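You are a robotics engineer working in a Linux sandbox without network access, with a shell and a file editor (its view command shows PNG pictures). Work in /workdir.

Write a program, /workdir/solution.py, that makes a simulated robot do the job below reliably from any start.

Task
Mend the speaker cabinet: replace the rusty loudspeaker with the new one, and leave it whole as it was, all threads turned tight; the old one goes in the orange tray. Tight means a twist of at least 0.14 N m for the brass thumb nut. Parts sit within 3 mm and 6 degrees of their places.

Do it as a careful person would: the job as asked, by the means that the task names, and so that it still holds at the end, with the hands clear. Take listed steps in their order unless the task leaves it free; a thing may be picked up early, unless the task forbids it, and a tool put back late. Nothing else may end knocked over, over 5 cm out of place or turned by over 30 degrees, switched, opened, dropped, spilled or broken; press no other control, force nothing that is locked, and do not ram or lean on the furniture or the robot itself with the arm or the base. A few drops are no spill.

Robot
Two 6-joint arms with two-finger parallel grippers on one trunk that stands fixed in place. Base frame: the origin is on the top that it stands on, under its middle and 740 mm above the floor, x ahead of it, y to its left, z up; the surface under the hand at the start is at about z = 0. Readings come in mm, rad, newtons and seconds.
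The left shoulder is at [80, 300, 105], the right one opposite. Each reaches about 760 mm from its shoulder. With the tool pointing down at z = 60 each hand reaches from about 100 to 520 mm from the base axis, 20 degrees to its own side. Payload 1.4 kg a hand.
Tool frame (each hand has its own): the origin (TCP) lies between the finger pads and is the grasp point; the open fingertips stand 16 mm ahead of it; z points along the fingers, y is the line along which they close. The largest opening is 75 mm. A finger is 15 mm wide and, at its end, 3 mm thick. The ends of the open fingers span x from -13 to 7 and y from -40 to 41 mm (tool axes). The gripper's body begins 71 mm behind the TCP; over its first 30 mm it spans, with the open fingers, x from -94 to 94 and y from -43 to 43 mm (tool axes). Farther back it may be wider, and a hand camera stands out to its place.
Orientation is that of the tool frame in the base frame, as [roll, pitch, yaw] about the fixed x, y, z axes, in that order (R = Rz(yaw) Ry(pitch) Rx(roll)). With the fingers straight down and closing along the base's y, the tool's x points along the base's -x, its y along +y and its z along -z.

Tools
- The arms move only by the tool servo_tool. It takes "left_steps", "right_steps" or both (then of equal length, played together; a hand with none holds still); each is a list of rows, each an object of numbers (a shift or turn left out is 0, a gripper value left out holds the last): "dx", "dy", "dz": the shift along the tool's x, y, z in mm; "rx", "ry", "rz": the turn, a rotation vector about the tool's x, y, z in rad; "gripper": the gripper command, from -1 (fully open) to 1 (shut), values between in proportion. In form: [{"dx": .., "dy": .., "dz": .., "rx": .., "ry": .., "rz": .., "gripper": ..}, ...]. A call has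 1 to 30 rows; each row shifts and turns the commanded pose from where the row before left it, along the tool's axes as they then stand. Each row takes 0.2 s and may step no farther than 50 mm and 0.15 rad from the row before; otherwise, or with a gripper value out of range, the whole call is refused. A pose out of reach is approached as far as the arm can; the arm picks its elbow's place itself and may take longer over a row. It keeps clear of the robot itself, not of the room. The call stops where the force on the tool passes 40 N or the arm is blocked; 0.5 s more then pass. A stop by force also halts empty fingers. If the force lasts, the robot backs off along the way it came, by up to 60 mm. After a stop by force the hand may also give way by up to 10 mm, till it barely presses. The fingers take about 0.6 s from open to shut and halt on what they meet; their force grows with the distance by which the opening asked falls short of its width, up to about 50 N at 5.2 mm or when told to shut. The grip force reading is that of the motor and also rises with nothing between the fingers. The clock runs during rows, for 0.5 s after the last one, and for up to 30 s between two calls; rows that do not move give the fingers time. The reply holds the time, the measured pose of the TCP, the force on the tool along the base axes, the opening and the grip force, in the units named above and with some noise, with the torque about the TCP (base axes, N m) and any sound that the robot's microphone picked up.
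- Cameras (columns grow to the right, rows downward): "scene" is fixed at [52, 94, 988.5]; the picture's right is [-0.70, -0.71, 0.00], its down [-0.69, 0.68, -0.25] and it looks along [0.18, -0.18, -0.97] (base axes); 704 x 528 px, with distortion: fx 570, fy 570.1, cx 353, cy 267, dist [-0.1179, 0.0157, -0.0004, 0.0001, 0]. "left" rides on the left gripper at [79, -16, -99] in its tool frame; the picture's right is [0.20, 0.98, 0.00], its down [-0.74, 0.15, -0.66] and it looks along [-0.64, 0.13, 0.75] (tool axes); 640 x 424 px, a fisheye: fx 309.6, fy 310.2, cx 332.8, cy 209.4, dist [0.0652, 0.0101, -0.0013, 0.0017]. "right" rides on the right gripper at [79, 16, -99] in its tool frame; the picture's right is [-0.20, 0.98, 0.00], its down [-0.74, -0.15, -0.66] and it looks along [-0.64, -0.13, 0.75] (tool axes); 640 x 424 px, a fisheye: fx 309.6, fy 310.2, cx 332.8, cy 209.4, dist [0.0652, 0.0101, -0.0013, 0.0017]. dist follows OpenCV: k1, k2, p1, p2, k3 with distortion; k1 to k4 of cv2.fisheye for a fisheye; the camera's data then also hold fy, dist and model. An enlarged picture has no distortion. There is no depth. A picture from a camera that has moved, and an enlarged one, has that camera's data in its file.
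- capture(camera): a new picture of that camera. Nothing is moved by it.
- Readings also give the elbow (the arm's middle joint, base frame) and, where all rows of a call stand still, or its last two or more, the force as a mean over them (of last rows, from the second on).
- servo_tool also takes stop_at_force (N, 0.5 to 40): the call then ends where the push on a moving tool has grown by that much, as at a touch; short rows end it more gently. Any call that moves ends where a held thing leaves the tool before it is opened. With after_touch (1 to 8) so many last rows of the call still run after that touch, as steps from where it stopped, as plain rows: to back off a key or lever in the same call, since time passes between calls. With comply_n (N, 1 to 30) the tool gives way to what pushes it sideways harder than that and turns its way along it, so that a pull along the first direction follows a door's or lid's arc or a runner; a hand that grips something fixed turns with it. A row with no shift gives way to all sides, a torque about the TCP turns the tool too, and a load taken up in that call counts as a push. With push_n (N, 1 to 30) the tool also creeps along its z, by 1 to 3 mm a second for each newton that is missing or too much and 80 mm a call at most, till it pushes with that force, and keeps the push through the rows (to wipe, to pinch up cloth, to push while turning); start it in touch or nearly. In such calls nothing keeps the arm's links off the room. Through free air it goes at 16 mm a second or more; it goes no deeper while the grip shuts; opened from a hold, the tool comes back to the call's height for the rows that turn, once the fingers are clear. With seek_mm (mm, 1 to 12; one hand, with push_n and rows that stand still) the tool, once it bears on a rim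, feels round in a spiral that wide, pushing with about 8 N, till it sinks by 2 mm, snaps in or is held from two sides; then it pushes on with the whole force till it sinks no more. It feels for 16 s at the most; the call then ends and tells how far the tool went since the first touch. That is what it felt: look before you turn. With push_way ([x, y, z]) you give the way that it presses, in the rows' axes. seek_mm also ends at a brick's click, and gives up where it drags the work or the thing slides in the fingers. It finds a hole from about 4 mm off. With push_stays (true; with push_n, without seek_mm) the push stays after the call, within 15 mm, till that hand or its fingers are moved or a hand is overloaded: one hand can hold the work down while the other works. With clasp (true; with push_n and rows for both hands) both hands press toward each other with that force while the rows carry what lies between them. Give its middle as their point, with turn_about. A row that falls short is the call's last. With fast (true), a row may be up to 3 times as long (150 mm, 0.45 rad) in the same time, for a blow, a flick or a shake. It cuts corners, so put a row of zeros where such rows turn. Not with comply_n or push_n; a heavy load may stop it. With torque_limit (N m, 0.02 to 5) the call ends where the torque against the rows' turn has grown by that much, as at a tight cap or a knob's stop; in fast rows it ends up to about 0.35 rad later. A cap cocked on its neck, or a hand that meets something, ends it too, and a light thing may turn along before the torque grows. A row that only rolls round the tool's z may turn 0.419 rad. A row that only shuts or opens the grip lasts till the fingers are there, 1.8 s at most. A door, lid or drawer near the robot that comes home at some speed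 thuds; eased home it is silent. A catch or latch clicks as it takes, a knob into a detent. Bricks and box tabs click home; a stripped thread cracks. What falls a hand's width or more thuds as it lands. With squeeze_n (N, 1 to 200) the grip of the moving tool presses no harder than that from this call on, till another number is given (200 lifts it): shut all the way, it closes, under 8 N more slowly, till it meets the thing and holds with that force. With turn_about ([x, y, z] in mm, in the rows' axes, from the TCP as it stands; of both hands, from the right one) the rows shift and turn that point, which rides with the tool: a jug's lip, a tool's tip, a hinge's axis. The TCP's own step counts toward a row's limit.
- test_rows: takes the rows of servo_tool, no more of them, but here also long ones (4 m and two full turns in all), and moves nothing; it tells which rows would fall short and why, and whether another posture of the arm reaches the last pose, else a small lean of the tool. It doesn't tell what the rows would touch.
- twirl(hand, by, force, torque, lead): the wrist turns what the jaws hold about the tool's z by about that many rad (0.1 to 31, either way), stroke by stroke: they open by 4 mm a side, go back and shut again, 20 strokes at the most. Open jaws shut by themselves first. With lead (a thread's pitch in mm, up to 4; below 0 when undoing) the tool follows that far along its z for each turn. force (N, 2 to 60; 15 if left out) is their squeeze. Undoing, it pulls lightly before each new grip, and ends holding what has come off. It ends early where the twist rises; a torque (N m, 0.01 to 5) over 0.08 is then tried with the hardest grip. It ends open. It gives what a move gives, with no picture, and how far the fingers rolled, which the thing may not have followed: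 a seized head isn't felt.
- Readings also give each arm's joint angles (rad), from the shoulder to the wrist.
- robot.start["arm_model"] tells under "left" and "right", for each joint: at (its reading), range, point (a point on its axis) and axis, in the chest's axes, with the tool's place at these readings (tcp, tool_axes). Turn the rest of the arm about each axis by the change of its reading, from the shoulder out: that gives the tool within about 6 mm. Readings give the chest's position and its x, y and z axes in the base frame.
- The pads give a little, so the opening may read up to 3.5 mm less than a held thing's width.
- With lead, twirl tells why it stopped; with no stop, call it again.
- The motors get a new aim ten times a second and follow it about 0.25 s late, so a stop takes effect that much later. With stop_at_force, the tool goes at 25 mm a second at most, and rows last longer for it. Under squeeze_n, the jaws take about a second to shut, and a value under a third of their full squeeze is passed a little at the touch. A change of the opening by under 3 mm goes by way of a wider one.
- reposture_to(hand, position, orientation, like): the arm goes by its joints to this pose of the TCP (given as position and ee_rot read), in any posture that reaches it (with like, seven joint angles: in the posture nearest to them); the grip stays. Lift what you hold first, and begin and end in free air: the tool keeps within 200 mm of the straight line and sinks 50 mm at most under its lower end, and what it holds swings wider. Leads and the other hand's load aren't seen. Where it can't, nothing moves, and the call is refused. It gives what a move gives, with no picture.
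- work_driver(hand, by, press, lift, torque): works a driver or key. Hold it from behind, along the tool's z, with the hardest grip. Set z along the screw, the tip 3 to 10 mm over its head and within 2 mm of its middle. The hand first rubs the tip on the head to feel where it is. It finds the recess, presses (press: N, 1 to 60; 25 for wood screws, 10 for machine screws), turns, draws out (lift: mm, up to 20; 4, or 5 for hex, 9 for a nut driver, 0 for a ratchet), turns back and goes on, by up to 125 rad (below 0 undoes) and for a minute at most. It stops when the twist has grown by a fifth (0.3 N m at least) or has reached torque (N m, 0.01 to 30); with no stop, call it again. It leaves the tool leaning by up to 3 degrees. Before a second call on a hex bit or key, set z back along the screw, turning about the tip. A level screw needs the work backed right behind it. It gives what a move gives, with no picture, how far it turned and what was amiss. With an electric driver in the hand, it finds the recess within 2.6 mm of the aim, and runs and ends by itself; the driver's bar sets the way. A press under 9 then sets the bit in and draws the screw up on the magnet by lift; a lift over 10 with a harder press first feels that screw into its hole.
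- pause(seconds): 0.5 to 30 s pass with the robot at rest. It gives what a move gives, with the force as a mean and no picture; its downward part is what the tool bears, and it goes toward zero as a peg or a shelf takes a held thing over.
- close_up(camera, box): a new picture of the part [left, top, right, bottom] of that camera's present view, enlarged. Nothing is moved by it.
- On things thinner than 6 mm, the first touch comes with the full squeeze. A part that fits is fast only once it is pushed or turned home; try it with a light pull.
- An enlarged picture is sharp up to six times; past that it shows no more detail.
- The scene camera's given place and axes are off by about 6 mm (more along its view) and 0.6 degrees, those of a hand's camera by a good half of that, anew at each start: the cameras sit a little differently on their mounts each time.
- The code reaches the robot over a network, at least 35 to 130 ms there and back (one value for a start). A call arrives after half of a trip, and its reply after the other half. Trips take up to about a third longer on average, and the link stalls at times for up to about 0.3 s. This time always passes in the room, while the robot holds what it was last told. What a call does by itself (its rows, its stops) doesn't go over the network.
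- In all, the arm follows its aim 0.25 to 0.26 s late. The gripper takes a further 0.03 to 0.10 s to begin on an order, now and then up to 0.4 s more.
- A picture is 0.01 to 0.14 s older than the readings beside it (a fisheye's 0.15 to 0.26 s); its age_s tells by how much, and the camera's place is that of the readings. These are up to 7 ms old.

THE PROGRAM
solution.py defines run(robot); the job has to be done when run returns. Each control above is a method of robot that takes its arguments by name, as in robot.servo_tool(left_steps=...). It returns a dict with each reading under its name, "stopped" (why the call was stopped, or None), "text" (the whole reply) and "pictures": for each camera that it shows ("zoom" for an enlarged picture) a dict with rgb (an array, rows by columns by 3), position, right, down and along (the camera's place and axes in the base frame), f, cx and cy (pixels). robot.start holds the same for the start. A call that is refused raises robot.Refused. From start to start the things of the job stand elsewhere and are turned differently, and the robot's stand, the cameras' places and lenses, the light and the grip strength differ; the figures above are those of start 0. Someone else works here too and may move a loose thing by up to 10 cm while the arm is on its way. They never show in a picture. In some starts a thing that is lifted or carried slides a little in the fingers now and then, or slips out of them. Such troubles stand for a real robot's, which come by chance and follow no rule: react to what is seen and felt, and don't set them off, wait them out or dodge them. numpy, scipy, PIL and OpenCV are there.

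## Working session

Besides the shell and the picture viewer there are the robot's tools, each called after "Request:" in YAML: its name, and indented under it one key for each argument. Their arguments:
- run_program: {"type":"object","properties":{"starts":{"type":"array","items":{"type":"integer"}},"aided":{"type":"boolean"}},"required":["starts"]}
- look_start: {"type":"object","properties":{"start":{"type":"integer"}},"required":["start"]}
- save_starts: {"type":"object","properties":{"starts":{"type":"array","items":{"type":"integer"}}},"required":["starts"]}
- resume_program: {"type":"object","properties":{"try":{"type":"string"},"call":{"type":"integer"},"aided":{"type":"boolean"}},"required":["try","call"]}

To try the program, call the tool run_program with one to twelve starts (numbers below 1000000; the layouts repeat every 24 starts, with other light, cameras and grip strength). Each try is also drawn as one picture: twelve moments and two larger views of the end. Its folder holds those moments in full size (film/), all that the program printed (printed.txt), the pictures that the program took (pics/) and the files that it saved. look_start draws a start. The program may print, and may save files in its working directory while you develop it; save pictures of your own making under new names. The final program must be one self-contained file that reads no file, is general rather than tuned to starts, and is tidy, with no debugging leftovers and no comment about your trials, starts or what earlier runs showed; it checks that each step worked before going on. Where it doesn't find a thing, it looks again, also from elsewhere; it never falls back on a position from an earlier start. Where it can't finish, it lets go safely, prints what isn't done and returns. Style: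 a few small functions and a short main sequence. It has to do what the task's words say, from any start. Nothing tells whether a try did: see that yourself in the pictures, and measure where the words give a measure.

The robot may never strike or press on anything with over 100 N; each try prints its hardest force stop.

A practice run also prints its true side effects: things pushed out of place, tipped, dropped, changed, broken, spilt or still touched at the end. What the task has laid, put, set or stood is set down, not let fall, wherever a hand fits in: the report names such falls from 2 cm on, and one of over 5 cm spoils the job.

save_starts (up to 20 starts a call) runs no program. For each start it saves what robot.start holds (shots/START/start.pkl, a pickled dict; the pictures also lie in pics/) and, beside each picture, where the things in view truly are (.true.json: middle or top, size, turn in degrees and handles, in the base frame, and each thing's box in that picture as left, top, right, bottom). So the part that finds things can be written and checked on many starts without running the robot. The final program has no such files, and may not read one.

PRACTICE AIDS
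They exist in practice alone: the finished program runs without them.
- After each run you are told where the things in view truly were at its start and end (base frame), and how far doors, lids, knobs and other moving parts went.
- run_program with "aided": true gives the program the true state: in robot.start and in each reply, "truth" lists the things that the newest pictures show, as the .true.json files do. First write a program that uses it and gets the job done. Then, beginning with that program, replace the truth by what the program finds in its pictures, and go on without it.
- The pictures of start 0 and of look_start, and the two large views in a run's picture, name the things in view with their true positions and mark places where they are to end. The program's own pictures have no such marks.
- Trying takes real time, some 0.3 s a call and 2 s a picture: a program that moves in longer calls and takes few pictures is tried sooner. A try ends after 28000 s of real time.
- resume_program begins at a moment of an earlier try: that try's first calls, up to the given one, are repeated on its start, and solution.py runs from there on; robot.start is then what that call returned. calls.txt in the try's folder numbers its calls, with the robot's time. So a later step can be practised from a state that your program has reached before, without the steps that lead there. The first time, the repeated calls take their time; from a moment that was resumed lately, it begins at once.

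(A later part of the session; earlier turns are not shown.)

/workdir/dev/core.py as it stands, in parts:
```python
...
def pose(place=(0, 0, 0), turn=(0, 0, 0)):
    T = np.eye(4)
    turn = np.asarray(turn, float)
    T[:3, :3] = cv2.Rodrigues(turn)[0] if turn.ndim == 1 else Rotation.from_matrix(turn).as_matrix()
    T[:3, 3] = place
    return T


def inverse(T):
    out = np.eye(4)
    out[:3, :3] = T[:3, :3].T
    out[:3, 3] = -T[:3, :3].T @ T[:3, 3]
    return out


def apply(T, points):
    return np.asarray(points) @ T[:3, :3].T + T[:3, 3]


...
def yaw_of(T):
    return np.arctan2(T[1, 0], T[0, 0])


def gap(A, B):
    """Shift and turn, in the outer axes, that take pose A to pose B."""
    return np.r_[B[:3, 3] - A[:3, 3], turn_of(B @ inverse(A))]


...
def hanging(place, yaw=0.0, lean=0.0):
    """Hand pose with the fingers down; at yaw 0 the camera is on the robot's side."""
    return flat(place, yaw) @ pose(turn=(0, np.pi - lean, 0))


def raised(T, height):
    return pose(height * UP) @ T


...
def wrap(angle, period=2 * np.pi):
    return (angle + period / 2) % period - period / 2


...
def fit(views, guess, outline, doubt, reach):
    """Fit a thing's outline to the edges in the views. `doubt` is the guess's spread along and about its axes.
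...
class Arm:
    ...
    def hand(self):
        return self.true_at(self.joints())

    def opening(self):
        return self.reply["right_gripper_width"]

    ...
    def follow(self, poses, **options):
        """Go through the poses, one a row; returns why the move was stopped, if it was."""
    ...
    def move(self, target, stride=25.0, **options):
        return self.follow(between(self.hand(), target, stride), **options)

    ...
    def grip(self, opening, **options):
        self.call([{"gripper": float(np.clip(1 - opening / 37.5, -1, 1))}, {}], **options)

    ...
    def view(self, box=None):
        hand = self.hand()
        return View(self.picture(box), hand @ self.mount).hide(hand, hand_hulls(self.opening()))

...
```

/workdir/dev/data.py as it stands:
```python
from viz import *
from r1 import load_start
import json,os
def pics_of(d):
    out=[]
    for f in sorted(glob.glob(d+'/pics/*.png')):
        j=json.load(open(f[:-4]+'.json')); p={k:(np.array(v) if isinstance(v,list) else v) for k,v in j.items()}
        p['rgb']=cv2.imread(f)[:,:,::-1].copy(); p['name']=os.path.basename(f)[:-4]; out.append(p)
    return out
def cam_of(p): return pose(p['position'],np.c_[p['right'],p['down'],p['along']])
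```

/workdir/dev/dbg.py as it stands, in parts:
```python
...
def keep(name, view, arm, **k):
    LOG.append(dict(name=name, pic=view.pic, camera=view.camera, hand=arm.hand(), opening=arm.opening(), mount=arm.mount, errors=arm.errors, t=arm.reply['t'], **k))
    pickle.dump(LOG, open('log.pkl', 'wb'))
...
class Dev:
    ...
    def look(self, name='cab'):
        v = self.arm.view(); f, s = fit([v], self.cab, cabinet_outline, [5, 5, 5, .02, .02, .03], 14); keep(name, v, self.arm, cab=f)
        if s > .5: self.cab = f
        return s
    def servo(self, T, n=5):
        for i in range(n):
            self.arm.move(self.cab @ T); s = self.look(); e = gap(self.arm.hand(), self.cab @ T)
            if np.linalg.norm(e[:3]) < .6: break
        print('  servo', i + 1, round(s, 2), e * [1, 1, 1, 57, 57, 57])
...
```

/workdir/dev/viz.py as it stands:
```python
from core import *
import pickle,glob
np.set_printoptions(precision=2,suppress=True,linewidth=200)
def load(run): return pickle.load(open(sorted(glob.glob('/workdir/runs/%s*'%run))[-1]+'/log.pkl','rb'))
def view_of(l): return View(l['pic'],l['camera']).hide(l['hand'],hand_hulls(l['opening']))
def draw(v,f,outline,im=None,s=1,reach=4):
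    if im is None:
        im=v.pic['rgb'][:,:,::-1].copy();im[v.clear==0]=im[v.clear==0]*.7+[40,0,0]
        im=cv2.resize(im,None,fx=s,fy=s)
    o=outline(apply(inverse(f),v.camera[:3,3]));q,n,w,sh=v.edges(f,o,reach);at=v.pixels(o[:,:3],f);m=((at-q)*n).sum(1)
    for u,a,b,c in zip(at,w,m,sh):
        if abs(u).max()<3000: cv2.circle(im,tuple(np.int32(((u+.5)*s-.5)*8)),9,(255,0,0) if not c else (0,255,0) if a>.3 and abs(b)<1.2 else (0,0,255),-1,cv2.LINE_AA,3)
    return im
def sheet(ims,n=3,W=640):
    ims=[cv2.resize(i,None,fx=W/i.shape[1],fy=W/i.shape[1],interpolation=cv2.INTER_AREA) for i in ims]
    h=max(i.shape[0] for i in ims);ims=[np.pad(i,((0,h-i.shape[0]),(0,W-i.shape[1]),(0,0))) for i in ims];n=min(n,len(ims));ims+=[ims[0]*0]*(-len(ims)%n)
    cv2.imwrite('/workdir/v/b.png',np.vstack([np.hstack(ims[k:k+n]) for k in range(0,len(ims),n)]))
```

```bash
cd /workdir/dev && cat e4.py e5.py e6.py e7.py r1.py; tail -n 12 ../runs/014_start3/calls.txt | cut -c1-200
```

```text
def run(robot):
    d = Dev(robot, '010'); arm = d.arm
    BIG = [160, 20, 500, 360]
    d.servo(hanging((0, 0, 85), np.pi), 2); d.shot('barz', BIG); d.servo(hanging((0, 0, 66.5), np.pi), 3)
    arm.grip(0, squeeze_n=40); brief(arm, 'bar'); d.look('bargrip'); d.shot('bargripz', BIG)
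    for k in range(3):
        arm.move(raised(arm.hand(), 6), 3); d.look('barup'); print(arm.reply['right_force'], (inverse(d.cab) @ arm.hand())[:3, 3])
    d.shot('barupz', BIG); d.shot('barupz1', [240, 20, 400, 180]); d.shot('barupz2', [260, 200, 420, 360])
    arm.move(raised(arm.hand(), 10)); d.look('barup')
    d.putdown(370, -150, np.pi / 2, 17.5, 40)
    print(truth(arm, 'bar', 'cab'))
    arm.grip(70)
    arm.move(d.cab @ hanging((0, 0, 100), np.pi / 2)); d.look('rusty'); d.shot('rustyz', [220, 40, 440, 260])
    d.servo(hanging((0, 0, 75), np.pi / 2), 2); d.shot('rustyz', [200, 40, 460, 300])
    d.servo(hanging((0, 0, 50), np.pi / 2), 2)
    arm.grip(0, squeeze_n=40); brief(arm, 'rusty'); d.look('rgrip'); d.shot('rgripz', [190, 40, 470, 320])
    arm.move(raised(arm.hand(), 12), 3); d.look('rup'); print(arm.reply['right_force'])
    arm.move(raised(arm.hand(), 58)); d.look('rup'); d.shot('rupz', [190, 40, 470, 320])
    d.putdown(280, 95, 0.8, 43, 70)
    print(truth(arm, 'rusty', 'cab', 'tray'))
    arm.move(d.cab @ hanging((0, 0, 120), np.pi / 2)); d.look('empty'); d.shot('emptyz', [220, 40, 440, 260])
    arm.move(hanging((250, -330, 120), 0)); d.shot('new'); arm.move(hanging((250, -330, 70), 0)); d.shot('new'); d.shot('newz', [200, 20, 460, 280])
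def run(robot):
    d = Dev(robot, '012'); arm = d.arm
    Z = [190, 40, 470, 320]
    def down(T, opening):
        arm.move(raised(T, 12)); arm.settle(raised(T, 6)); d.shot('above')
        for dz in (3, 0, -2, -4):
            arm.move(raised(arm.hand(), -3 if dz > -1 else -2), 2); print('   z', arm.hand()[2, 3] - T[2, 3], arm.reply['right_force'])
        arm.move(raised(arm.hand(), 1))
        arm.grip(opening); d.shot('down'); arm.move(raised(arm.hand(), 35)); d.shot('up')
    for attempt in range(3):
        arm.grip(70)
        d.servo(hanging((0, 0, 75), np.pi / 2 + .5, .2), 2); d.servo(hanging((0, 0, 49), np.pi / 2 + .5, .2), 2)
        arm.grip(0, squeeze_n=40); brief(arm, 'rusty'); d.look('rgrip'); d.shot('rgripz', Z)
        arm.move(raised(arm.hand(), 12), 3); brief(arm, 'up12'); d.shot('up12', Z); arm.move(raised(arm.hand(), 55)); brief(arm, 'up67'); d.look('rup'); d.shot('rupz', Z)
        if arm.opening() > 35: break
    arm.move(hanging((275, 92, 115), 1.0, .2)); d.shot('tray')
    down(hanging((275, 92, 42), 1.0, .2), 70)
    print(truth(arm, 'rusty', 'cab', 'tray'))
    arm.move(hanging((275, 92, 120), 1.0, .2))
    arm.move(d.cab @ hanging((0, 0, 120), np.pi / 2)); d.look('empty'); d.shot('emptyz', [220, 20, 440, 240])
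    arm.move(hanging((250, -330, 120), 0, .2)); d.shot('new'); d.shot('newz', [230, 30, 430, 230]); arm.move(hanging((250, -330, 70), 0, .2)); d.shot('new'); d.shot('newz', [200, 20, 460, 280])
    arm.settle(hanging((250, -330, 38), 0, .2)); d.shot('new'); d.shot('newz', Z)
    arm.grip(0, squeeze_n=40); brief(arm, 'new'); d.shot('ngripz', Z); print(truth(arm, 'new'))
    arm.move(raised(arm.hand(), 77)); d.shot('nupz', Z)
    arm.move(d.cab @ hanging((0, 0, 115), np.pi / 2, .2)); d.servo(hanging((0, 0, 100), np.pi / 2, .2), 1); d.servo(hanging((0, 0, 62), np.pi / 2, .2), 3); d.shot('nseatz', Z)
    for i in range(5):
        arm.move(raised(arm.hand(), -3.5), 2); d.look(); print('   z', (inverse(d.cab) @ arm.hand())[:3, 3], arm.reply['right_force'])
    d.shot('nseatz', Z); arm.grip(70); d.shot('nseatz', Z); arm.move(raised(arm.hand(), 60)); d.look(); d.shot('nseatz', [220, 20, 440, 240])
    print(truth(arm, 'new', 'cab'))
def run(robot):
    arm = Arm(robot); D = []
    T = {t['name']: t for t in robot.start['truth']}
    def snap(name, box=None, scene=False):
        r = robot.capture(camera='scene') if scene else None
        D.append(dict(name=name, q=arm.joints(), opening=arm.opening(), pic=r['pictures']['scene'] if scene else arm.picture(box)))
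        if scene: T.update({t['name']: t for t in r['truth'] if t['name'] not in T})
    def go(*a):
        t = hanging(*a)
        if arm.slack(t) < .03: print('skip', a, arm.slack(t)); return False
        arm.move(t, 35); arm.call([{}])
        e = gap(arm.hand(), t)
        if arm.reply['stopped'] or np.linalg.norm(e[:3]) > 6: print(a, e); brief(arm)
        return True
    for p in [((250, -330, 160), -.4, .1), ((200, -230, 165), .5, .05), ((290, -250, 155), .1, .3)]:
        go(*p); snap('survey'); snap('fingers', [220, 120, 460, 300]); snap('scene', scene=True)
    x, y = T['speaker cabinet']['centre'][:2]
    b = np.arctan2(y + 300, x - 60); far = np.clip((np.hypot(y + 300, x - 60) - 280) / 500, 0, .25)
    for dx, dy, z, yaw, lean in [(-30, -40, 150, -.4, .1), (-30, 40, 155, 0.3, .25), (0, 30, 115, .8, 0), (0, -20, 115, 1.4, 0), (0, 0, 115, -1.1, 0), (20, -30, 110, 0, 0)]:
        if go((x + dx, y + dy, z), b + yaw, lean + far): snap('cal')
    x, y = T['orange tray']['top'][:2]
    if go((x - 10, y - 20, 125), np.arctan2(y + 300, x - 60), .25): snap('tray')
    if 'new loudspeaker' in T:
        x, y = T['new loudspeaker']['centre'][:2]
        go((270, -300, 130), 0, .2)
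        if go((x, y + 15, 125), 0, .2): snap('new')
    snap('scene', scene=True)
    pickle.dump((D, T, robot.start), open('data.pkl', 'wb'))
def run(robot):
    arm = Arm(robot)
    cab = dev_survey(arm)
    arm.move(hanging((200, -520, 125), -.3)); v = arm.view(); keep('edge', v, arm, cab=cab)
    for x, yaw, lean, op, y0 in [(300, 0, .2, 56, -540), (300, 0, .2, 0, -540), (230, -1.57, 0, 56, -500), (250, .8, 0, 56, -500), (150, 0, 0, 56, -510), (150, .5, 0, 56, -510), (150, -1.3, .3, 56, -520), (150, -1.3, .55, 56, -540)]:
        arm.move(hanging((x, -490, 110), 0, .1)); arm.grip(op); arm.move(hanging((x, y0, 90), yaw, lean))
        arm.move(hanging((x, -640, 90), yaw, lean), 6, stop_at_force=9)
        h = arm.hand(); q = arm.joints(); print(x, yaw, lean, op, h[:3, 3], arm.reply['right_force'], arm.reply['stopped'][:60] if arm.reply['stopped'] else None)
        keep('touch', arm.view(), arm, q=q); robot.capture(camera='scene')
        arm.move(pose((0, 30, 0)) @ h)
from viz import *
import json
class R: pass
def load_start(s):
    r=R(); r.start=pickle.load(open(f'/workdir/shots/{s}/start.pkl','rb'))
    T={}
    for f in glob.glob(f'/workdir/shots/{s}/pics/*.true.json'):
        for x in json.load(open(f))['things']: T.setdefault(x['name'],x)
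    return r,T
if __name__=='__main__':
    r,T=load_start(0); arm=Arm(r); print(arm.limits, arm.pivots)
    for lean in (0,.1,.2,.3,.45):
        out=[]
        for z in (20,45,70,90,110,130,160):
            rr=[q for q in range(60,620,4) if arm.slack(hanging((60+q,-300,z),0,lean))>0.03]
            out.append((z,min(rr),max(rr)) if rr else None)
        print(lean,out)
    for s in range(24):
        r,T=load_start(s); arm=Arm(r)
        c=T['speaker cabinet']; cab=flat((*c['centre'][:2],0),np.radians(c['yaw'])); line_=f"{s} j1 {arm.pivots[0,:2]} cab {c['centre'][:2]} {c['yaw']} "
        for x in (-60,60):
            p=apply(cab,(x,0,0)); o=p[:2]-arm.pivots[0,:2]; b=np.arctan2(o[1],o[0]); line_+=f"| r {np.hypot(*o):.0f} "
            for z in (76,93):
                ok=[a for a in np.arange(-2,2.01,.1) if arm.slack(hanging((*p[:2],z),b+a))>0.02]
                line_+=f"{min(ok):.1f}..{max(ok):.1f} " if ok else 'none '
        t=T.get('orange tray',{}).get('top'); n=T.get('new loudspeaker',{}).get('centre')
        print(line_,'tray',t,'new',n)
441 533.6 s capture
442 534.7 s servo_tool
443 534.9 s capture
444 535.9 s servo_tool
445 536.1 s capture
446 536.2 s close_up
447 537.7 s servo_tool
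448 537.8 s close_up
449 539.1 s servo_tool
450 539.2 s capture
451 539.4 s close_up
452 539.6 s capture
```

View /workdir/start0/pics/000_scene.png

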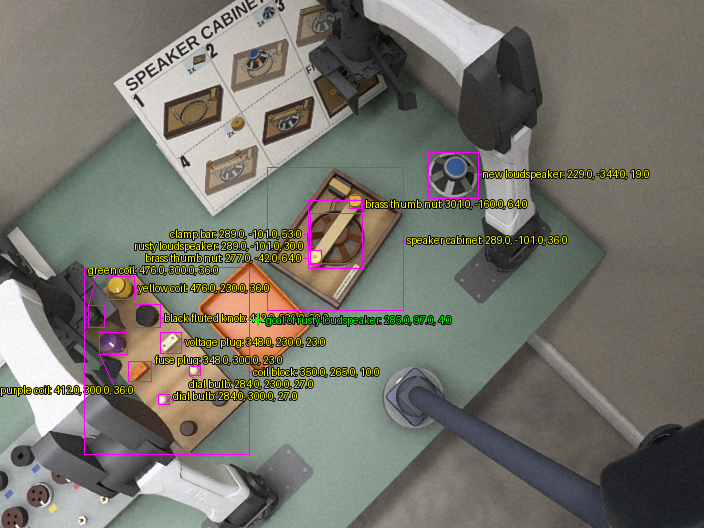

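```bash
cd /workdir/dev && cat e2.py; echo ------; cat e3.py; echo -----; cat s1.py; echo ----; cat s2.py; tail -n 3 ../runs/014_start3/calls.txt; nproc; free -g
```

```text
BOX = [240, 90, 440, 290]
def run(robot):
    arm, cab = resumed(robot, '008')
    def held():
        v = arm.view(BOX); f, s = fit([v], arm.hand() @ pose((0, 0, 16.5), (0, np.pi, 0)), nut_outline, [3, .3, 3, .003, .05, .001], 20)
        keep('z', v, arm); return inverse(arm.hand()) @ f, s
    def look():
        nonlocal cab
        v = arm.view(); cab, s = fit([v], cab, cabinet_outline, [5, 5, 5, .02, .02, .03], 9); keep('cab', v, arm, cab=cab)
        return (inverse(cab) @ arm.hand() @ G)[:3, 3] - (-60, 0, 0)
    G, s = held(); print(G[:3, 3], np.degrees(G[:2, 2]), s)
    def at(x, y, z, yaw=0):
        T = cab @ hanging((-60 + x, y, z), np.pi / 2 + yaw); return T @ pose(-G[:3, 3])
    for off in (0, 1, -1.6, 2.3, -3):
        for i in range(7):
            arm.move(at(off * .6, off * .8, 73.5)); p = look()
            if np.hypot(p[0] - off * .6, p[1] - off * .8) < .35 and abs(p[2] - 73.5) < 1: break
        print('off', off, 'iters', i + 1, p)
        for z in (69, 65, 61):
            arm.move(raised(arm.hand(), -4), 2); print('    ', look(), arm.reply['right_force'])
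        G2, s = held(); print('    held', G2[:3, 3], np.degrees(G2[:2, 2]), s); G = G2
        arm.move(raised(arm.hand(), 13))
    print(truth(arm, 'nut', 'cab'))
------
BOX = [240, 90, 440, 290]
def run(robot):
    arm, cab = resumed(robot, '008')
    def held():
        v = arm.view(BOX); f, s = fit([v], arm.hand() @ pose((0, 0, 16.5), (0, np.pi, 0)), nut_outline, [3, .3, 3, .003, .05, .001], 20)
        keep('z', v, arm); return inverse(arm.hand()) @ f, s
    def look(name='cab'):
        nonlocal cab
        v = arm.view(); f, s = fit([v], cab, cabinet_outline, [5, 5, 5, .02, .02, .03], 14); keep(name, v, arm, cab=f)
        if s > .5: cab = f
        return s
    def servo(T, n=5):
        for i in range(n):
            arm.move(cab @ T); s = look(); e = gap(arm.hand(), cab @ T)
            if np.linalg.norm(e[:3]) < .6: break
        print('  servo', i + 1, round(s, 2), e * [1, 1, 1, 57, 57, 57])
    def shot(name, box=None): keep(name, arm.view(box), arm, cab=cab)
    def flatcab(): return flat((*cab[:2, 3], 0), yaw_of(cab))
    def putdown(x, y, yaw, z, opening):
        arm.move(hanging((x, y, arm.hand()[2, 3]), yaw)); arm.move(hanging((x, y, z + 12), yaw)); arm.settle(hanging((x, y, z + 6), yaw)); brief(arm, 'above')
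        for dz in (3, 0, -2, -4):
            arm.move(raised(arm.hand(), -3 if dz > -1 else -2), 2); print('   z', arm.hand()[2, 3] - z, arm.reply['right_force'])
        arm.move(raised(arm.hand(), 1))
        arm.grip(opening); shot('down'); shot('downz', BOX); arm.move(raised(arm.hand(), 40)); shot('up'); arm.move(raised(arm.hand(), 50)); shot('up2')
    G, s = held(); print('held', G[:3, 3], s)
    look(); arm.move(raised(arm.hand(), 110 - arm.hand()[2, 3]))
    p = apply(flatcab(), (-50, -115, 0)); putdown(p[0], p[1], 0.5, G[2, 3], 32)
    print(truth(arm, 'nut', 'cab'))
    # second nut
    bearing = np.arctan2(*(apply(cab, (60, 0, 0))[:2] - arm.pivots[0, :2])[::-1]) - yaw_of(cab)
    at = lambda z, a: hanging((60, 0, z), bearing + a)
    arm.move(cab @ at(105, -1.4)); servo(at(95, -1.4)); servo(at(75.5, -1.4))
    z = 75.5
    for k in range(17):
        t0 = arm.reply['t']
        arm.grip(0, squeeze_n=30); w = arm.opening()
        step = 0.135 if k < 1 else 0.28
        n = int(2.8 / step)
        z0 = (inverse(cab) @ arm.hand())[2, 3]
        arm.follow([cab @ at(z0 + (i + 1) / n * 2.5, -1.4 + 2.8 * (i + 1) / n) for i in range(n)], fast=k > 0)
        F, M = arm.reply['right_force'], arm.reply['right_moment']; s = look(); h = (inverse(cab) @ arm.hand())[:3, 3]
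        G, s2 = held(); nut = (inverse(cab) @ arm.hand() @ G)[:3, 3]
        print(k, 'w', w, 'F', F, 'M', M, 'hand', h, 'nut', nut, 'G', G[:3, 3], round(s, 2), round(s2, 2), cab[:2, 3], np.degrees(yaw_of(cab)).round(1), arm.reply['stopped'])
        if nut[2] > 66.8 or k == 16: break
        arm.grip(32); z = nut[2] + 17.5
        arm.follow([cab @ at(z, 1.4 - 2.8 * (i + 1) / 8) for i in range(8)], fast=True); look()
        e = gap(arm.hand(), cab @ at(z, -1.4))[:3]
        if np.linalg.norm(e) > 1: arm.move(cab @ at(z, -1.4))
        print('    back', e, arm.reply['t'] - t0)
    arm.move(raised(arm.hand(), 20), 5); brief(arm, 'lifted'); G, s = held(); print('held', G[:3, 3], s); look()
    arm.move(raised(arm.hand(), 110 - arm.hand()[2, 3]))
    p = apply(flatcab(), (10, -115, 0)); putdown(p[0], p[1], 0.5, G[2, 3], 32)
    print(truth(arm, 'nut', 'cab'))
    arm.move(cab @ hanging((0, 0, 120), np.pi)); look(); shot('barz', [170, 40, 490, 360])
-----
from data import *
import time
M=pose(MOUNT_PLACE,MOUNT_AXES)
for d in sorted(glob.glob('/workdir/runs/015*')):
    s=int(d.split('start')[-1]); r,T=load_start(s); c=T['speaker cabinet']; cab=flat((*c['centre'][:2],0),np.radians(c['yaw']))
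    P=pics_of(d); out=[]
    for p in [p for p in P if 'right' in p['name']][1:4]+[p for p in P if 'scene' in p['name']][1:4]:
        v=View(p,cam_of(p)); t=time.time()
        if 'right' in p['name']: v.hide(v.camera@inverse(M),hand_hulls(75))
        C=v.candidates(cabinet_outline,np.array((310,-250,0.)),240,np.arange(0,6.28,.075),4)
        t1=time.time()-t
        F=[fit([v],f,cabinet_outline,[15,15,15,.06,.06,.08] if 'right' in p['name'] else [10,10,8,.01,.01,.08],20 if 'right' in p['name'] else 6) for f,_ in C]
        k=int(np.argmax([f[1] for f in F])); e=gap(cab,F[k][0])
        out.append(f"{k} {C[k][1]:.2f}/{F[k][1]:.2f} {np.hypot(*e[:2]):3.0f} {np.degrees(e[5]):4.0f}")
    print(s,' | '.join(out),round(t1,1),round(time.time()-t,1))
----
from data import *
import time
A=load('010');B=load('012');C=load('014')
ims=[]
def test(l,outline,true,yaws,cell,z=0,span=130,doubt=[5,5,1.5,.01,.01,.05],reach=6,show=True):
    v=view_of(l); t=time.time()
    Cs=v.candidates(outline,np.array((true[0]+30,true[1]-40,z)),span,yaws,cell)
    F=[fit([v],f,outline,doubt,reach) for f,_ in Cs]
    print(l['name'],outline.__name__,' | '.join(f"{c[1]:.2f}/{f[1]:.2f} {f[0][:3,3]-(*true,z)} {np.degrees(yaw_of(f[0])):.0f}" for c,f in zip(Cs,F)),round(time.time()-t,1))
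    k=int(np.argmax([f[1] for f in F]))
    if show: ims.append(draw(v,F[k][0],outline))
for i in (2,3,4,5): test(A[i],nut_outline,(128,-68),[0],1.5,show=i in(5,),reach=6 if i!=3 else 14)
for i in (-4,-3,-2): test(A[i],nut_outline,(132,-130),[0],1.5,show=False)
for i in (16,17,18,19): test(B[i],bar_outline,(369,-154),np.arange(0,3.14,.06),2,show=i==17)
for i in (13,15): test(C[i],bar_outline,(369,-154),np.arange(0,3.14,.06),2,show=False)
for i in (13,15,16,17,19): test(C[i],new_speaker_outline,(246,-392),[0],2.5,show=i in (16,19),reach=6 if i!=16 else 14)
for i in (11,12,13): test(C[i],speaker_outline,(274,90),[0],2.5,4,show=i==12)
for i in (19,21,24): test(B[i],speaker_outline,(247,-111),[0],2.5,12,show=i==24)
for i in (9,10,12,13): test(C[i],tray_outline,(285,97),np.arange(0,3.14,.08),4,reach=14,show=i in(9,10,13))
sheet(ims,3,600)
450 539.2 s capture
451 539.4 s close_up
452 539.6 s capture
2
               total        used        free      shared  buff/cache   available
Mem:               3           0           3           0           0           3
Swap:              0           0           0
```

```bash
cd /workdir/dev && python3 r1.py; cat ../runs/014_start3/printed.txt | cut -c1-260 | head -40
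```

```text
[[-2.58  3.02]
 [-1.54  2.06]
 [ 0.03  3.05]
 [-1.54  1.54]
 [ 0.03  3.11]
 [-2.06  2.06]] [[  59.9 -299.7   64.2]
 [  79.9 -299.6  105.1]
 [ 190.8 -299.2  344.7]
 [ 441.6 -298.3  371.6]
 [ 481.3 -298.2  297.7]
 [ 441.9 -298.1  262.3]]
0 [(20, 60, 460), (45, 60, 448), (70, 60, 432), (90, 60, 416), (110, 60, 392), (130, 84, 368), (160, 144, 304)]
0.1 [(20, 60, 488), (45, 60, 480), (70, 60, 464), (90, 60, 452), (110, 60, 436), (130, 72, 412), (160, 116, 372)]
0.2 [(20, 60, 512), (45, 60, 504), (70, 60, 496), (90, 60, 484), (110, 60, 468), (130, 64, 452), (160, 96, 420)]
0.3 [(20, 60, 540), (45, 60, 528), (70, 60, 520), (90, 60, 512), (110, 60, 500), (130, 60, 488), (160, 84, 464)]
0.45 [(20, 60, 576), (45, 60, 568), (70, 60, 560), (90, 60, 548), (110, 60, 540), (130, 60, 528), (160, 68, 508)]
0 j1 [  59.9 -299.7] cab [289.0, -101.0] -78.0 | r 336 -2.0..2.0 -2.0..2.0 | r 279 -2.0..2.0 -2.0..2.0  tray [285.0, 97.0, 4.0] new [229.0, -344.0, 19.0]
1 j1 [  60.1 -300. ] cab [323.0, -352.0] -87.0 | r 260 -2.0..2.0 -2.0..2.0 | r 289 -2.0..2.0 -2.0..2.0  tray [285.0, -153.0, 4.0] new [402.0, -574.0, 19.0]
2 j1 [  60. -300.] cab [234.0, -351.0] -97.0 | r 182 -2.0..2.0 -2.0..2.0 | r 200 -2.0..2.0 -2.0..2.0  tray [235.0, -153.0, 4.0] new [207.0, -583.0, 19.0]
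3 j1 [  60.  -299.9] cab [246.0, -111.0] -86.0 | r 308 -2.0..2.0 -2.0..2.0 | r 230 -2.0..2.0 -2.0..2.0  tray [285.0, 97.0, 4.0] new [250.0, -330.0, 19.0]
4 j1 [  60.1 -300. ] cab [410.0, -122.0] -91.0 | r 424 -2.0..2.0 -2.0..2.0 | r 368 -2.0..2.0 -2.0..2.0  tray [285.0, 97.0, 4.0] new [166.0, -204.0, 19.0]
5 j1 [  59.8 -299.9] cab [364.0, -401.0] -77.0 | r 294 -2.0..2.0 -2.0..2.0 | r 356 -2.0..2.0 -2.0..2.0  tray [235.0, -153.0, 4.0] new [145.0, -564.0, 19.0]
6 j1 [  59.9 -300.1] cab [234.0, -111.0] -81.0 | r 298 -2.0..2.0 -2.0..2.0 | r 225 -2.0..2.0 -2.0..2.0  tray [285.0, 97.0, 4.0] new [340.0, -340.0, 19.0]
7 j1 [  60. -300.] cab [253.0, -363.0] -77.0 | r 180 -2.0..2.0 -2.0..2.0 | r 240 -2.0..2.0 -2.0..2.0  tray [235.0, -153.0, 4.0] new [193.0, -569.0, 19.0]
8 j1 [  59.9 -300. ] cab [386.0, -307.0] -97.0 | r 338 -2.0..2.0 -2.0..2.0 | r 326 -2.0..2.0 -2.0..2.0  tray [285.0, -103.0, 4.0] new [150.0, -505.0, 19.0]
9 j1 [  60.  -300.1] cab [306.0, -363.0] -81.0 | r 237 -2.0..2.0 -2.0..2.0 | r 283 -2.0..2.0 -2.0..2.0  tray [285.0, -153.0, 4.0] new [330.0, -579.0, 19.0]
10 j1 [  60. -300.] cab [320.0, -362.0] -91.0 | r 261 -2.0..2.0 -2.0..2.0 | r 286 -2.0..2.0 -2.0..2.0  tray [285.0, -153.0, 4.0] new [220.0, -574.0, 19.0]
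11 j1 [  59.9 -300. ] cab [367.0, -338.0] -101.0 | r 319 -2.0..2.0 -2.0..2.0 | r 311 -2.0..2.0 -2.0..2.0  tray [285.0, -103.0, 4.0] new [183.0, -535.0, 19.0]
12 j1 [  59.9 -299.9] cab [280.0, -359.0] -91.0 | r 221 -2.0..2.0 -2.0..2.0 | r 249 -2.0..2.0 -2.0..2.0  tray [285.0, -153.0, 4.0] new [281.0, -553.0, 19.0]
13 j1 [  60.  -299.9] cab [310.0, -299.0] -93.0 | r 260 -2.0..2.0 -2.0..2.0 | r 254 -2.0..2.0 -2.0..2.0  tray [285.0, -103.0, 4.0] new [284.0, -514.0, 19.0]
14 j1 [  60.1 -300. ] cab [242.0, -102.0] -86.0 | r 313 -2.0..2.0 -2.0..2.0 | r 232 -2.0..2.0 -2.0..2.0  tray [285.0, 97.0, 4.0] new [276.0, -350.0, 19.0]
15 j1 [  60. -300.] cab [254.0, -156.0] -116.0 | r 296 -2.0..2.0 -2.0..2.0 | r 190 -2.0..2.0 -2.0..2.0  tray [285.0, 97.0, 4.0] new [238.0, -372.0, 19.0]
16 j1 [  60.  -299.9] cab [211.0, -116.0] -76.0 | r 278 -2.0..2.0 -2.0..2.0 | r 208 -2.0..2.0 -2.0..2.0  tray [285.0, 97.0, 4.0] new [364.0, -330.0, 19.0]
17 j1 [  60.1 -300. ] cab [315.0, -316.0] -83.0 | r 251 -2.0..2.0 -2.0..2.0 | r 273 -2.0..2.0 -2.0..2.0  tray [235.0, -103.0, 4.0] new [234.0, -508.0, 19.0]
18 j1 [  59.9 -300.2] cab [346.0, -202.0] -102.0 | r 337 -2.0..2.0 -2.0..2.0 | r 276 -2.0..2.0 -2.0..2.0  tray [285.0, -3.0, 4.0] new [201.0, -398.0, 19.0]
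19 j1 [  60.  -300.2] cab [273.0, -292.0] -93.0 | r 227 -2.0..2.0 -2.0..2.0 | r 216 -2.0..2.0 -2.0..2.0  tray [285.0, -103.0, 4.0] new [152.0, -484.0, 19.0]
20 j1 [  59.9 -300.1] cab [331.0, -190.0] -89.0 | r 319 -2.0..2.0 -2.0..2.0 | r 277 -2.0..2.0 -2.0..2.0  tray [285.0, -3.0, 4.0] new [178.0, -434.0, 19.0]
21 j1 [  60.  -300.2] cab [303.0, -98.0] -86.0 | r 355 -2.0..2.0 -2.0..2.0 | r 285 -2.0..2.0 -2.0..2.0  tray [285.0, 97.0, 4.0] new [373.0, -330.0, 19.0]
22 j1 [  59.9 -300.1] cab [265.0, -356.0] -103.0 | r 219 -2.0..2.0 -2.0..2.0 | r 223 -2.0..2.0 -2.0..2.0  tray [285.0, -103.0, 4.0] new [176.0, -551.0, 19.0]
23 j1 [  60.  -300.1] cab [314.0, -97.0] -84.0 | r 361 -2.0..2.0 -2.0..2.0 | r 297 -2.0..2.0 -2.0..2.0  tray [285.0, 97.0, 4.0] new [269.0, -332.0, 19.0]
  servo 2 0.83 [ 0.14  0.87  1.27  0.01  0.19 -0.49]
  servo 2 0.8 [ 0.24 -0.59  1.11 -0.08  0.01 -0.19]
rusty t 486.4 F [0.6, -0.3, 2.8] M [-0.1, 0.14, 0.07] w 43.2 34.6 None []
up12 t 488.1 F [-1.1, 0.4, -3.6] M [-0.01, 0.02, 0.01] w 43.2 35.6 None []
up67 t 489.5 F [-2.8, -1.0, -4.5] M [0.01, -0.04, -0.03] w 43.2 34.8 None []
   z 2.873443730943464 [0.7, 0.9, -1.2]
   z 1.4792495973184003 [2.8, 3.4, 4.0]
   z 0.3689270517136123 [0.6, 0.8, 6.0]
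   z 0.36810443390694303 [1.8, 2.8, 7.7]
[('speaker c', [247.0, -111.0, 36.0], -87.0, 0), ('rusty lou', [274.0, 90.0, 23.0], -64.0, 0), ('orange tr', None, -90.0, None), ('orange tr', [285.0, 97.0, 13.0], -90.0, 0)]
new t 521.4 F [-1.5, 1.6, 0.2] M [-0.03, 0.01, -0.02] w 0.0 0.0 None []
[('new louds', [246.0, -392.0, 19.0], 177.0, 0)]
  servo 1 0.94 [ 1.49  0.19 -2.84 -0.06 -0.37 -0.08]
  servo 3 0.93 [-1.46 -0.09  1.01  0.28 -0.06  0.05]
   z [ 0.27  1.12 58.59] [0.4, -0.3, 1.1]
   z [-0.11  1.55 55.87] [1.4, -0.4, 0.6]
   z [-0.52  2.07 52.3 ] [-0.1, -0.1, 0.6]
   z [ 0.33  1.02 49.16] [0.2, -0.2, 1.0]
   z [-0.32  1.78 46.36] [-0.8, 0.3, 1.1]
[('speaker c', [247.0, -111.0, 36.0], -87.0, 0), ('new louds', [246.0, -392.0, 19.0], 177.0, 0)]
```

```bash
cd /workdir/dev && tail -n 3 ../runs/008_start3/calls.txt; wc -l ../runs/0*/calls.txt | head -20; cat ../runs/010_start3/printed.txt | cut -c1-250 | head -50
cat > e8.py <<'EOF'
BOX = [240, 90, 440, 290]
def run(robot):
    d = Dev(robot, '008'); arm = d.arm
    def held():
        v = arm.view(BOX); f, s = fit([v], arm.hand() @ pose((0, 0, 16.5), (0, np.pi, 0)), nut_outline, [3, .3, 3, .003, .05, .001], 20)
        keep('z', v, arm); return inverse(arm.hand()) @ f, s
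    d.look(); G, s = held(); print(G[:3, 3], np.degrees(G[:2, 2]), s)
    bearing = arm.bearing(apply(d.cab, (-60, 0, 0))) - yaw_of(d.cab)
    at = lambda z, a: hanging((-60, 0, z), bearing + a)
    d.servo(at(92, 1.4) @ pose((-G[0, 3], -G[1, 3], 0)), 7)
    for k in range(3):
        arm.move(raised(arm.hand(), -4), 2); d.look(); print('  ', (inverse(d.cab) @ arm.hand() @ G)[:3, 3], arm.reply['right_force'])
    for k in range(17):
        t0 = arm.reply['t']
        if k: arm.grip(0, squeeze_n=30)
        w = arm.opening(); M0 = arm.reply['right_moment']
        n = 21
        z0 = (inverse(d.cab) @ arm.hand())[2, 3]
        arm.follow([d.cab @ at(z0 - (i + 1) / n * 1.5, 1.4 - 2.8 * (i + 1) / n) for i in range(n)], torque_limit=.1)
        F, M, stop = arm.reply['right_force'], arm.reply['right_moment'], arm.reply['stopped']; s = d.look(); h = (inverse(d.cab) @ arm.hand())
        G, s2 = held(); nut = (h @ G)[:3, 3]
        print(k, 'w', w, 'F', F, 'M', M0[2], M[2], 'a', round(wrap(yaw_of(h) + np.pi - bearing), 2), 'nut', nut, 'G', G[:3, 3], round(s, 2), round(s2, 2), d.cab[:2, 3], np.degrees(yaw_of(d.cab)).round(1), stop)
        if stop: break
        arm.grip(32); z = nut[2] + 17.5
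        a = wrap(yaw_of(h) + np.pi - bearing)
        arm.follow([d.cab @ at(z, a + (1.4 - a) * (i + 1) / 8) for i in range(8)], fast=True); d.look()
        e = gap(arm.hand(), d.cab @ at(z, 1.4))[:3]
        if np.linalg.norm(e) > 1: arm.move(d.cab @ at(z, 1.4))
    print(robot.capture(camera='scene')['truth'])
EOF
./mk core.py dbg.py e8.py
```

```text
120 248.6 s capture
121 248.8 s close_up
122 249.0 s capture
    9 ../runs/003_start4/calls.txt
   83 ../runs/004_start0/calls.txt
   31 ../runs/005_start21/calls.txt
   31 ../runs/005_start23/calls.txt
   31 ../runs/005_start3/calls.txt
   43 ../runs/006_start3/calls.txt
  141 ../runs/007_start3/calls.txt
  122 ../runs/008_start3/calls.txt
  209 ../runs/009_start3/calls.txt
  320 ../runs/010_start3/calls.txt
  227 ../runs/011_start3/calls.txt
  383 ../runs/012_start3/calls.txt
  399 ../runs/013_start3/calls.txt
  452 ../runs/014_start3/calls.txt
   42 ../runs/015_start1/calls.txt
   42 ../runs/015_start15/calls.txt
   42 ../runs/015_start16/calls.txt
   42 ../runs/015_start18/calls.txt
   33 ../runs/015_start19/calls.txt
   33 ../runs/015_start2/calls.txt
held [-0.2  -0.13 17.42] 0.7856311998869243
above t 257.8 F [0.6, 2.0, -0.5] M [-0.04, -0.01, 0.07] w 20.5 30.5 None []
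   z 3.5796463916744408 [1.1, 0.9, -0.2]
   z 0.7889335200111987 [-0.3, 0.0, -0.2]
   z -0.8204040118218288 [0.5, -0.3, 5.8]
   z -1.1414358701299463 [1.8, 2.8, 10.4]
[('speaker c', [247.0, -110.0, 36.0], -87.0, 0), ('brass thu', [128.0, -68.0, 7.0], -20.0, 0), ('brass thu', [250.0, -170.0, 64.0], -87.0, 0)]
  servo 5 0.89 [-0.14 -0.38 -0.07 -0.01 -0.02  0.08]
  servo 5 0.88 [-0.56  0.11  0.13  0.13  0.05 -0.07]
0 w 20.5 F [2.1, 0.0, -2.4] M [-0.02, -0.07, -0.02] hand [59.65 -0.1  76.13] nut [60.26 -0.05 58.72] G [ 0.76  0.07 17.4 ] 0.86 0.76 [ 246.97 -110.73] -86.7 None
    back [ 0.71 -0.24 -1.  ] 11.300000000000011
1 w 20.8 F [3.2, 1.4, -1.7] M [0.05, 0.11, -0.04] hand [60.97  0.33 76.89] nut [60.29 -0.15 59.2 ] G [-0.63  0.11 17.7 ] 0.86 0.78 [ 247.26 -110.9 ] -86.4 None
    back [-1.3  -0.06 -0.86] 8.800000000000011
2 w 20.8 F [2.5, 0.3, -4.4] M [0.05, -0.2, -0.07] hand [60.57  0.13 77.  ] nut [60.36 -0.13 59.59] G [-0.25  0.09 17.4 ] 0.85 0.85 [ 246.58 -110.86] -86.5 None
    back [ 0.83  0.26 -1.41] 8.800000000000011
3 w 20.5 F [2.0, 1.2, -2.2] M [-0.02, -0.14, -0.02] hand [60.31  0.18 77.52] nut [60.36 -0.08 59.91] G [ 0.02  0.1  17.6 ] 0.86 0.87 [ 246.43 -110.47] -86.3 None
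    back [-0.49 -1.29 -0.13] 8.899999999999977
4 w 20.8 F [2.4, 1.3, -5.9] M [0.0, -0.27, -0.05] hand [60.65  0.23 78.14] nut [60.32 -0.11 60.17] G [-0.39  0.08 17.97] 0.85 0.79 [ 246.76 -111.  ] -86.4 None
    back [ 0.57 -0.38 -1.75] 8.699999999999989
5 w 20.8 F [2.5, 0.5, -3.3] M [0.14, -0.23, -0.06] hand [60.95  0.33 78.56] nut [60.31 -0.23 60.7 ] G [-0.74  0.13 17.87] 0.86 0.75 [ 246.84 -111.15] -86.4 None
    back [-0.8  -0.92 -1.3 ] 8.900000000000034
6 w 20.5 F [3.9, 1.5, -2.1] M [-0.04, 0.15, -0.04] hand [60.41  0.08 78.44] nut [60.58 -0.03 61.16] G [ 0.36  0.09 17.28] 0.87 0.87 [ 247.15 -111.16] -86.8 None
    back [-0.18  0.89 -1.06] 8.899999999999977
7 w 20.8 F [0.4, -0.5, -3.0] M [-0.06, -0.06, -0.07] hand [60.24  0.12 79.19] nut [60.47 -0.02 61.46] G [ 0.34  0.09 17.73] 0.86 0.84 [ 246.59 -111.07] -86.4 None
    back [ 0.84  0.42 -0.25] 7.800000000000011
8 w 20.8 F [4.1, 0.6, -2.5] M [-0.01, 0.1, -0.06] hand [60.28  0.05 79.8 ] nut [60.25 -0.33 61.55] G [-0.03  0.08 18.25] 0.86 0.77 [ 247.04 -110.82] -86.7 None
    back [-0.78 -0.25 -1.69] 9.100000000000023
9 w 20.5 F [4.0, 2.8, -5.1] M [-0.04, -0.04, -0.12] hand [60.28  0.02 79.93] nut [60.15 -0.28 61.83] G [-0.    0.07 18.1 ] 0.87 0.77 [ 246.23 -111.42] -86.0 None
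    back [ 0.85  0.59 -0.79] 9.0
10 w 20.8 F [0.7, -0.4, 0.5] M [-0.03, -0.1, -0.01] hand [59.88 -0.2  80.13] nut [59.98 -0.2  61.95] G [ 0.34  0.02 18.18] 0.87 0.82 [ 246.72 -111.61] -86.2 None
    back [ 0.03  0.25 -2.41] 8.899999999999977
11 w 20.8 F [3.2, 1.1, 1.3] M [-0.03, 0.08, -0.05] hand [60.19 -0.09 79.83] nut [59.99 -0.2  62.17] G [-0.17 -0.03 17.66] 0.86 0.87 [ 246.77 -110.7 ] -86.1 None
    back [ 1.42  0.16 -1.41] 8.899999999999977
12 w 20.5 F [2.6, 1.8, -3.4] M [0.01, -0.19, -0.08] hand [60.33  0.01 79.74] nut [59.71 -0.32 62.43] G [-0.65 -0.01 17.3 ] 0.85 0.82 [ 246.95 -111.11] -86.1 None
    back [-0.17 -0.7  -1.47] 9.0
13 w 20.8 F [2.5, 1.1, 1.3] M [0.02, 0.0, -0.03] hand [61.1   0.45 81.86] nut [60.02  0.12 64.31] G [-1.14 -0.04 17.54] 0.87 0.82 [ 247.29 -111.37] -86.5 None
    back [ 0.98 -0.45 -0.54] 8.900000000000034
14 w 20.8 F [2.4, 2.1, 0.1] M [0.02, 0.03, -0.05] hand [60.26  0.16 83.57] nut [59.74 -0.1  64.18] G [-0.33 -0.07 19.4 ] 0.87 0.69 [ 247.21 -111.5 ] -85.9 None
    back [-0.6   0.81 -0.39] 8.899999999999977
15 w 20.5 F [2.1, 2.4, 0.7] M [-0.04, 0.04, -0.05] hand [59.9   0.59 84.18] nut [59.57  0.44 65.28] G [-0.21 -0.07 18.9 ] 0.86 0.8 [ 247.54 -112.01] -86.2 None
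    back [-1.    0.74  0.02] 9.900000000000034
16 w 20.8 F [2.6, 1.5, 0.7] M [-0.04, 0.0, -0.04] hand [59.98  0.32 85.63] nut [59.65  0.27 65.73] G [-0.18 -0.09 19.9 ] 0.86 0.86 [ 247.24 -111.47] -86.0 None
lifted t 429.4 F [-0.6, -0.1, -3.2] M [0.03, -0.01, -0.02] w 20.8 30.5 None []
held [-0.7  -0.09 20.42] 0.7783663880591299
above t 435.9 F [0.3, 0.1, 1.1] M [-0.01, 0.03, 0.0] w 20.8 30.9 None []
   z 3.32817651585907 [-0.8, -1.0, 0.6]
   z -0.020854335047079786 [-0.3, 0.5, 1.1]
   z -1.1317057008718159 [-0.5, 1.1, 5.8]
   z -1.4345817210856175 [2.4, 2.5, 12.4]
[('speaker c', [247.0, -111.0, 36.0], -87.0, 0), ('brass thu', [128.0, -68.0, 7.0], -20.0, 0), ('brass thu', [132.0, -130.0, 7.0], 22.0, 0)]
```

Request:
resume_program:
  try: "008_start3"
  call: 122
  aided: true

```text
start 3: the program ran to its end; ended at 432 s after 124 calls; force stops 0; side effects: ls nut is still touched; picture: runs/018_start3/film.png
truly, at the start (base frame, mm): speaker cabinet middle [246.0, -111.0, 36.0], turned -86.0 degrees; new loudspeaker middle [250.0, -330.0, 19.0], turned 177.0 degrees; clamp bar middle [246.0, -111.0, 53.0], turned -86.0 degrees; brass thumb nut middle [242.0, -51.0, 64.0], turned -86.0 degrees; brass thumb nut middle [250.0, -171.0, 64.0], turned -86.0 degrees; rusty loudspeaker middle [246.0, -111.0, 30.0], turned -86.0 degrees; orange tray top [285.0, 97.0, 4.0], turned -90.0 degrees; purple coil middle [412.0, 300.0, 36.0], turned -80.0 degrees; fuse plug middle [348.0, 300.0, 23.0], turned -90.0 degrees; green coil middle [476.0, 300.0, 36.0], turned -65.0 degrees; black fluted knob middle [412.0, 230.0, 30.0], turned -90.0 degrees; voltage plug middle [348.0, 230.0, 23.0], turned -90.0 degrees; yellow coil middle [476.0, 230.0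, 36.0], turned -110.0 degrees; coil block middle [350.0, 265.0, 10.0], turned -90.0 degrees; dial bulb middle [284.0, 300.0, 27.0], turned -90.0 degrees; dial bulb middle [284.0, 230.0, 27.0], turned -90.0 degrees
truly, at the end (base frame, mm): speaker cabinet middle [246.0, -110.0, 36.0], turned -87.0 degrees; new loudspeaker middle [250.0, -330.0, 19.0], turned 177.0 degrees; clamp bar middle [246.0, -110.0, 53.0], turned -87.0 degrees; brass thumb nut middle [243.0, -50.0, 64.0], turned 72.0 degrees; brass thumb nut middle [250.0, -170.0, 64.0], turned -87.0 degrees; rusty loudspeaker middle [246.0, -110.0, 30.0], turned -87.0 degrees; orange tray top [285.0, 97.0, 4.0], turned -90.0 degrees; purple coil middle [412.0, 300.0, 36.0], turned -80.0 degrees; fuse plug middle [348.0, 300.0, 23.0], turned -90.0 degrees; green coil middle [476.0, 300.0, 36.0], turned -65.0 degrees; black fluted knob middle [412.0, 230.0, 30.0], turned -90.0 degrees; voltage plug middle [348.0, 230.0, 23.0], turned -90.0 degrees; yellow coil middle [476.0, 230.0, 36.0], turned -110.0 degrees; coil block middle [350.0, 265.0, 10.0], turned -90.0 degrees; dial bulb middle [284.0, 300.0, 27.0], turned -90.0 degrees; dial bulb middle [284.0, 230.0, 27.0], turned -90.0 degrees
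  -0.51  59.51] G [ 1.36  0.12 17.42] 0.84 0.8 [ 247.27 -110.67] -87.0 None
13 w 20.5 F [0.7, 1.0, 0.7] M -0.01 0.0 a -0.42 nut [-60.06  -0.3   58.79] G [ 0.79  0.03 18.18] 0.85 0.68 [ 247.6  -110.65] -86.7 stopped in row 15 (right hand): the torque grew by the amount asked; the commanded pose is now the measured one
[{'name': 'speaker cabinet', 'centre': [246.0, -110.0, 36.0], 'size': [210.0, 150.0, 71.0], 'yaw': -87.0, 'tilt': 0, 'foot_top_z': [0.0, 71.0]}, {'name': 'new loudspeaker', 'centre': [250.0, -330.0, 19.0], 'size': [92.0, 92.0, 38.0], 'yaw': 177.0, 'tilt': 0, 'foot_top_z': [0.0, 38.0]}, {'name': 'clamp bar', 'centre': [246.0, -110.0, 53.0], 'size': [142.0, 20.0, 9.0], 'yaw': -87.0, 'tilt': 0, 'foot_top_z': [49.0, 58.0]}, {'name': 'brass thumb nut', 'centre': [243.0, -50.0, 64.0], 'size': [22.0, 22.0, 13.0], 'yaw': 72.0, 'tilt': 0, 'foot_top_z': [58.0, 71.0]}, {'name': 'brass thumb nut', 'centre': [250.0, -170.0, 64.0], 'size': [22.0, 22.0, 13.0], 'yaw': -87.0, 'tilt': 0, 'foot_top_z': [58.0, 71.0]}, {'name': 'rusty loudspeaker', 'centre': [246.0, -110.0, 30.0], 'size': [92.0, 92.0, 38.0], 'yaw': -87.0, 'tilt': 0, 'foot_top_z': [11.0, 49.0]}, {'name': 'orange tray', 'top': [285.0, 97.0, 4.0], 'size': [120.0, 150.0], 'yaw': -90.0}, {'name': 'purple coil', 'centre': [412.0, 300.0, 36.0], 'size': [31.0, 31.0, 61.0], 'yaw': -80.0, 'tilt': 0, 'foot_top_z': [5.0, 66.0]}, {'name': 'fuse plug', 'centre': [348.0, 300.0, 23.0], 'size': [32.0, 16.0, 35.0], 'yaw': -90.0, 'tilt': 0, 'foot_top_z': [5.0, 40.0]}, {'name': 'green coil', 'centre': [476.0, 300.0, 36.0], 'size': [31.0, 31.0, 61.0], 'yaw': -65.0, 'tilt': 0, 'foot_top_z': [5.0, 66.0]}, {'name': 'black fluted knob', 'centre': [412.0, 230.0, 30.0], 'size': [38.0, 38.0, 19.0], 'yaw': -90.0, 'tilt': 0, 'foot_top_z': [20.0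, 39.0]}, {'name': 'voltage plug', 'centre': [348.0, 230.0, 23.0], 'size': [32.0, 16.0, 35.0], 'yaw': -90.0, 'tilt': 0, 'foot_top_z': [5.0, 40.0]}, {'name': 'yellow coil', 'centre': [476.0, 230.0, 36.0], 'size': [31.0, 31.0, 61.0], 'yaw': -110.0, 'tilt': 0, 'foot_top_z': [5.0, 66.0]}, {'name': 'coil block', 'centre': [350.0, 265.0, 10.0], 'size': [130.0, 316.0, 20.0], 'yaw': -90.0, 'tilt': 0, 'foot_top_z': [0.0, 20.0]}, {'name': 'dial bulb', 'centre': [284.0, 300.0, 27.0], 'size': [15.0, 15.0, 32.0], 'yaw': -90.0, 'tilt': 0, 'foot_top_z': [11.0, 43.0]}, {'name': 'dial bulb', 'centre': [284.0, 230.0, 27.0], 'size': [15.0, 15.0, 32.0], 'yaw': -90.0, 'tilt': 0, 'foot_top_z': [11.0, 43.0]}]
```

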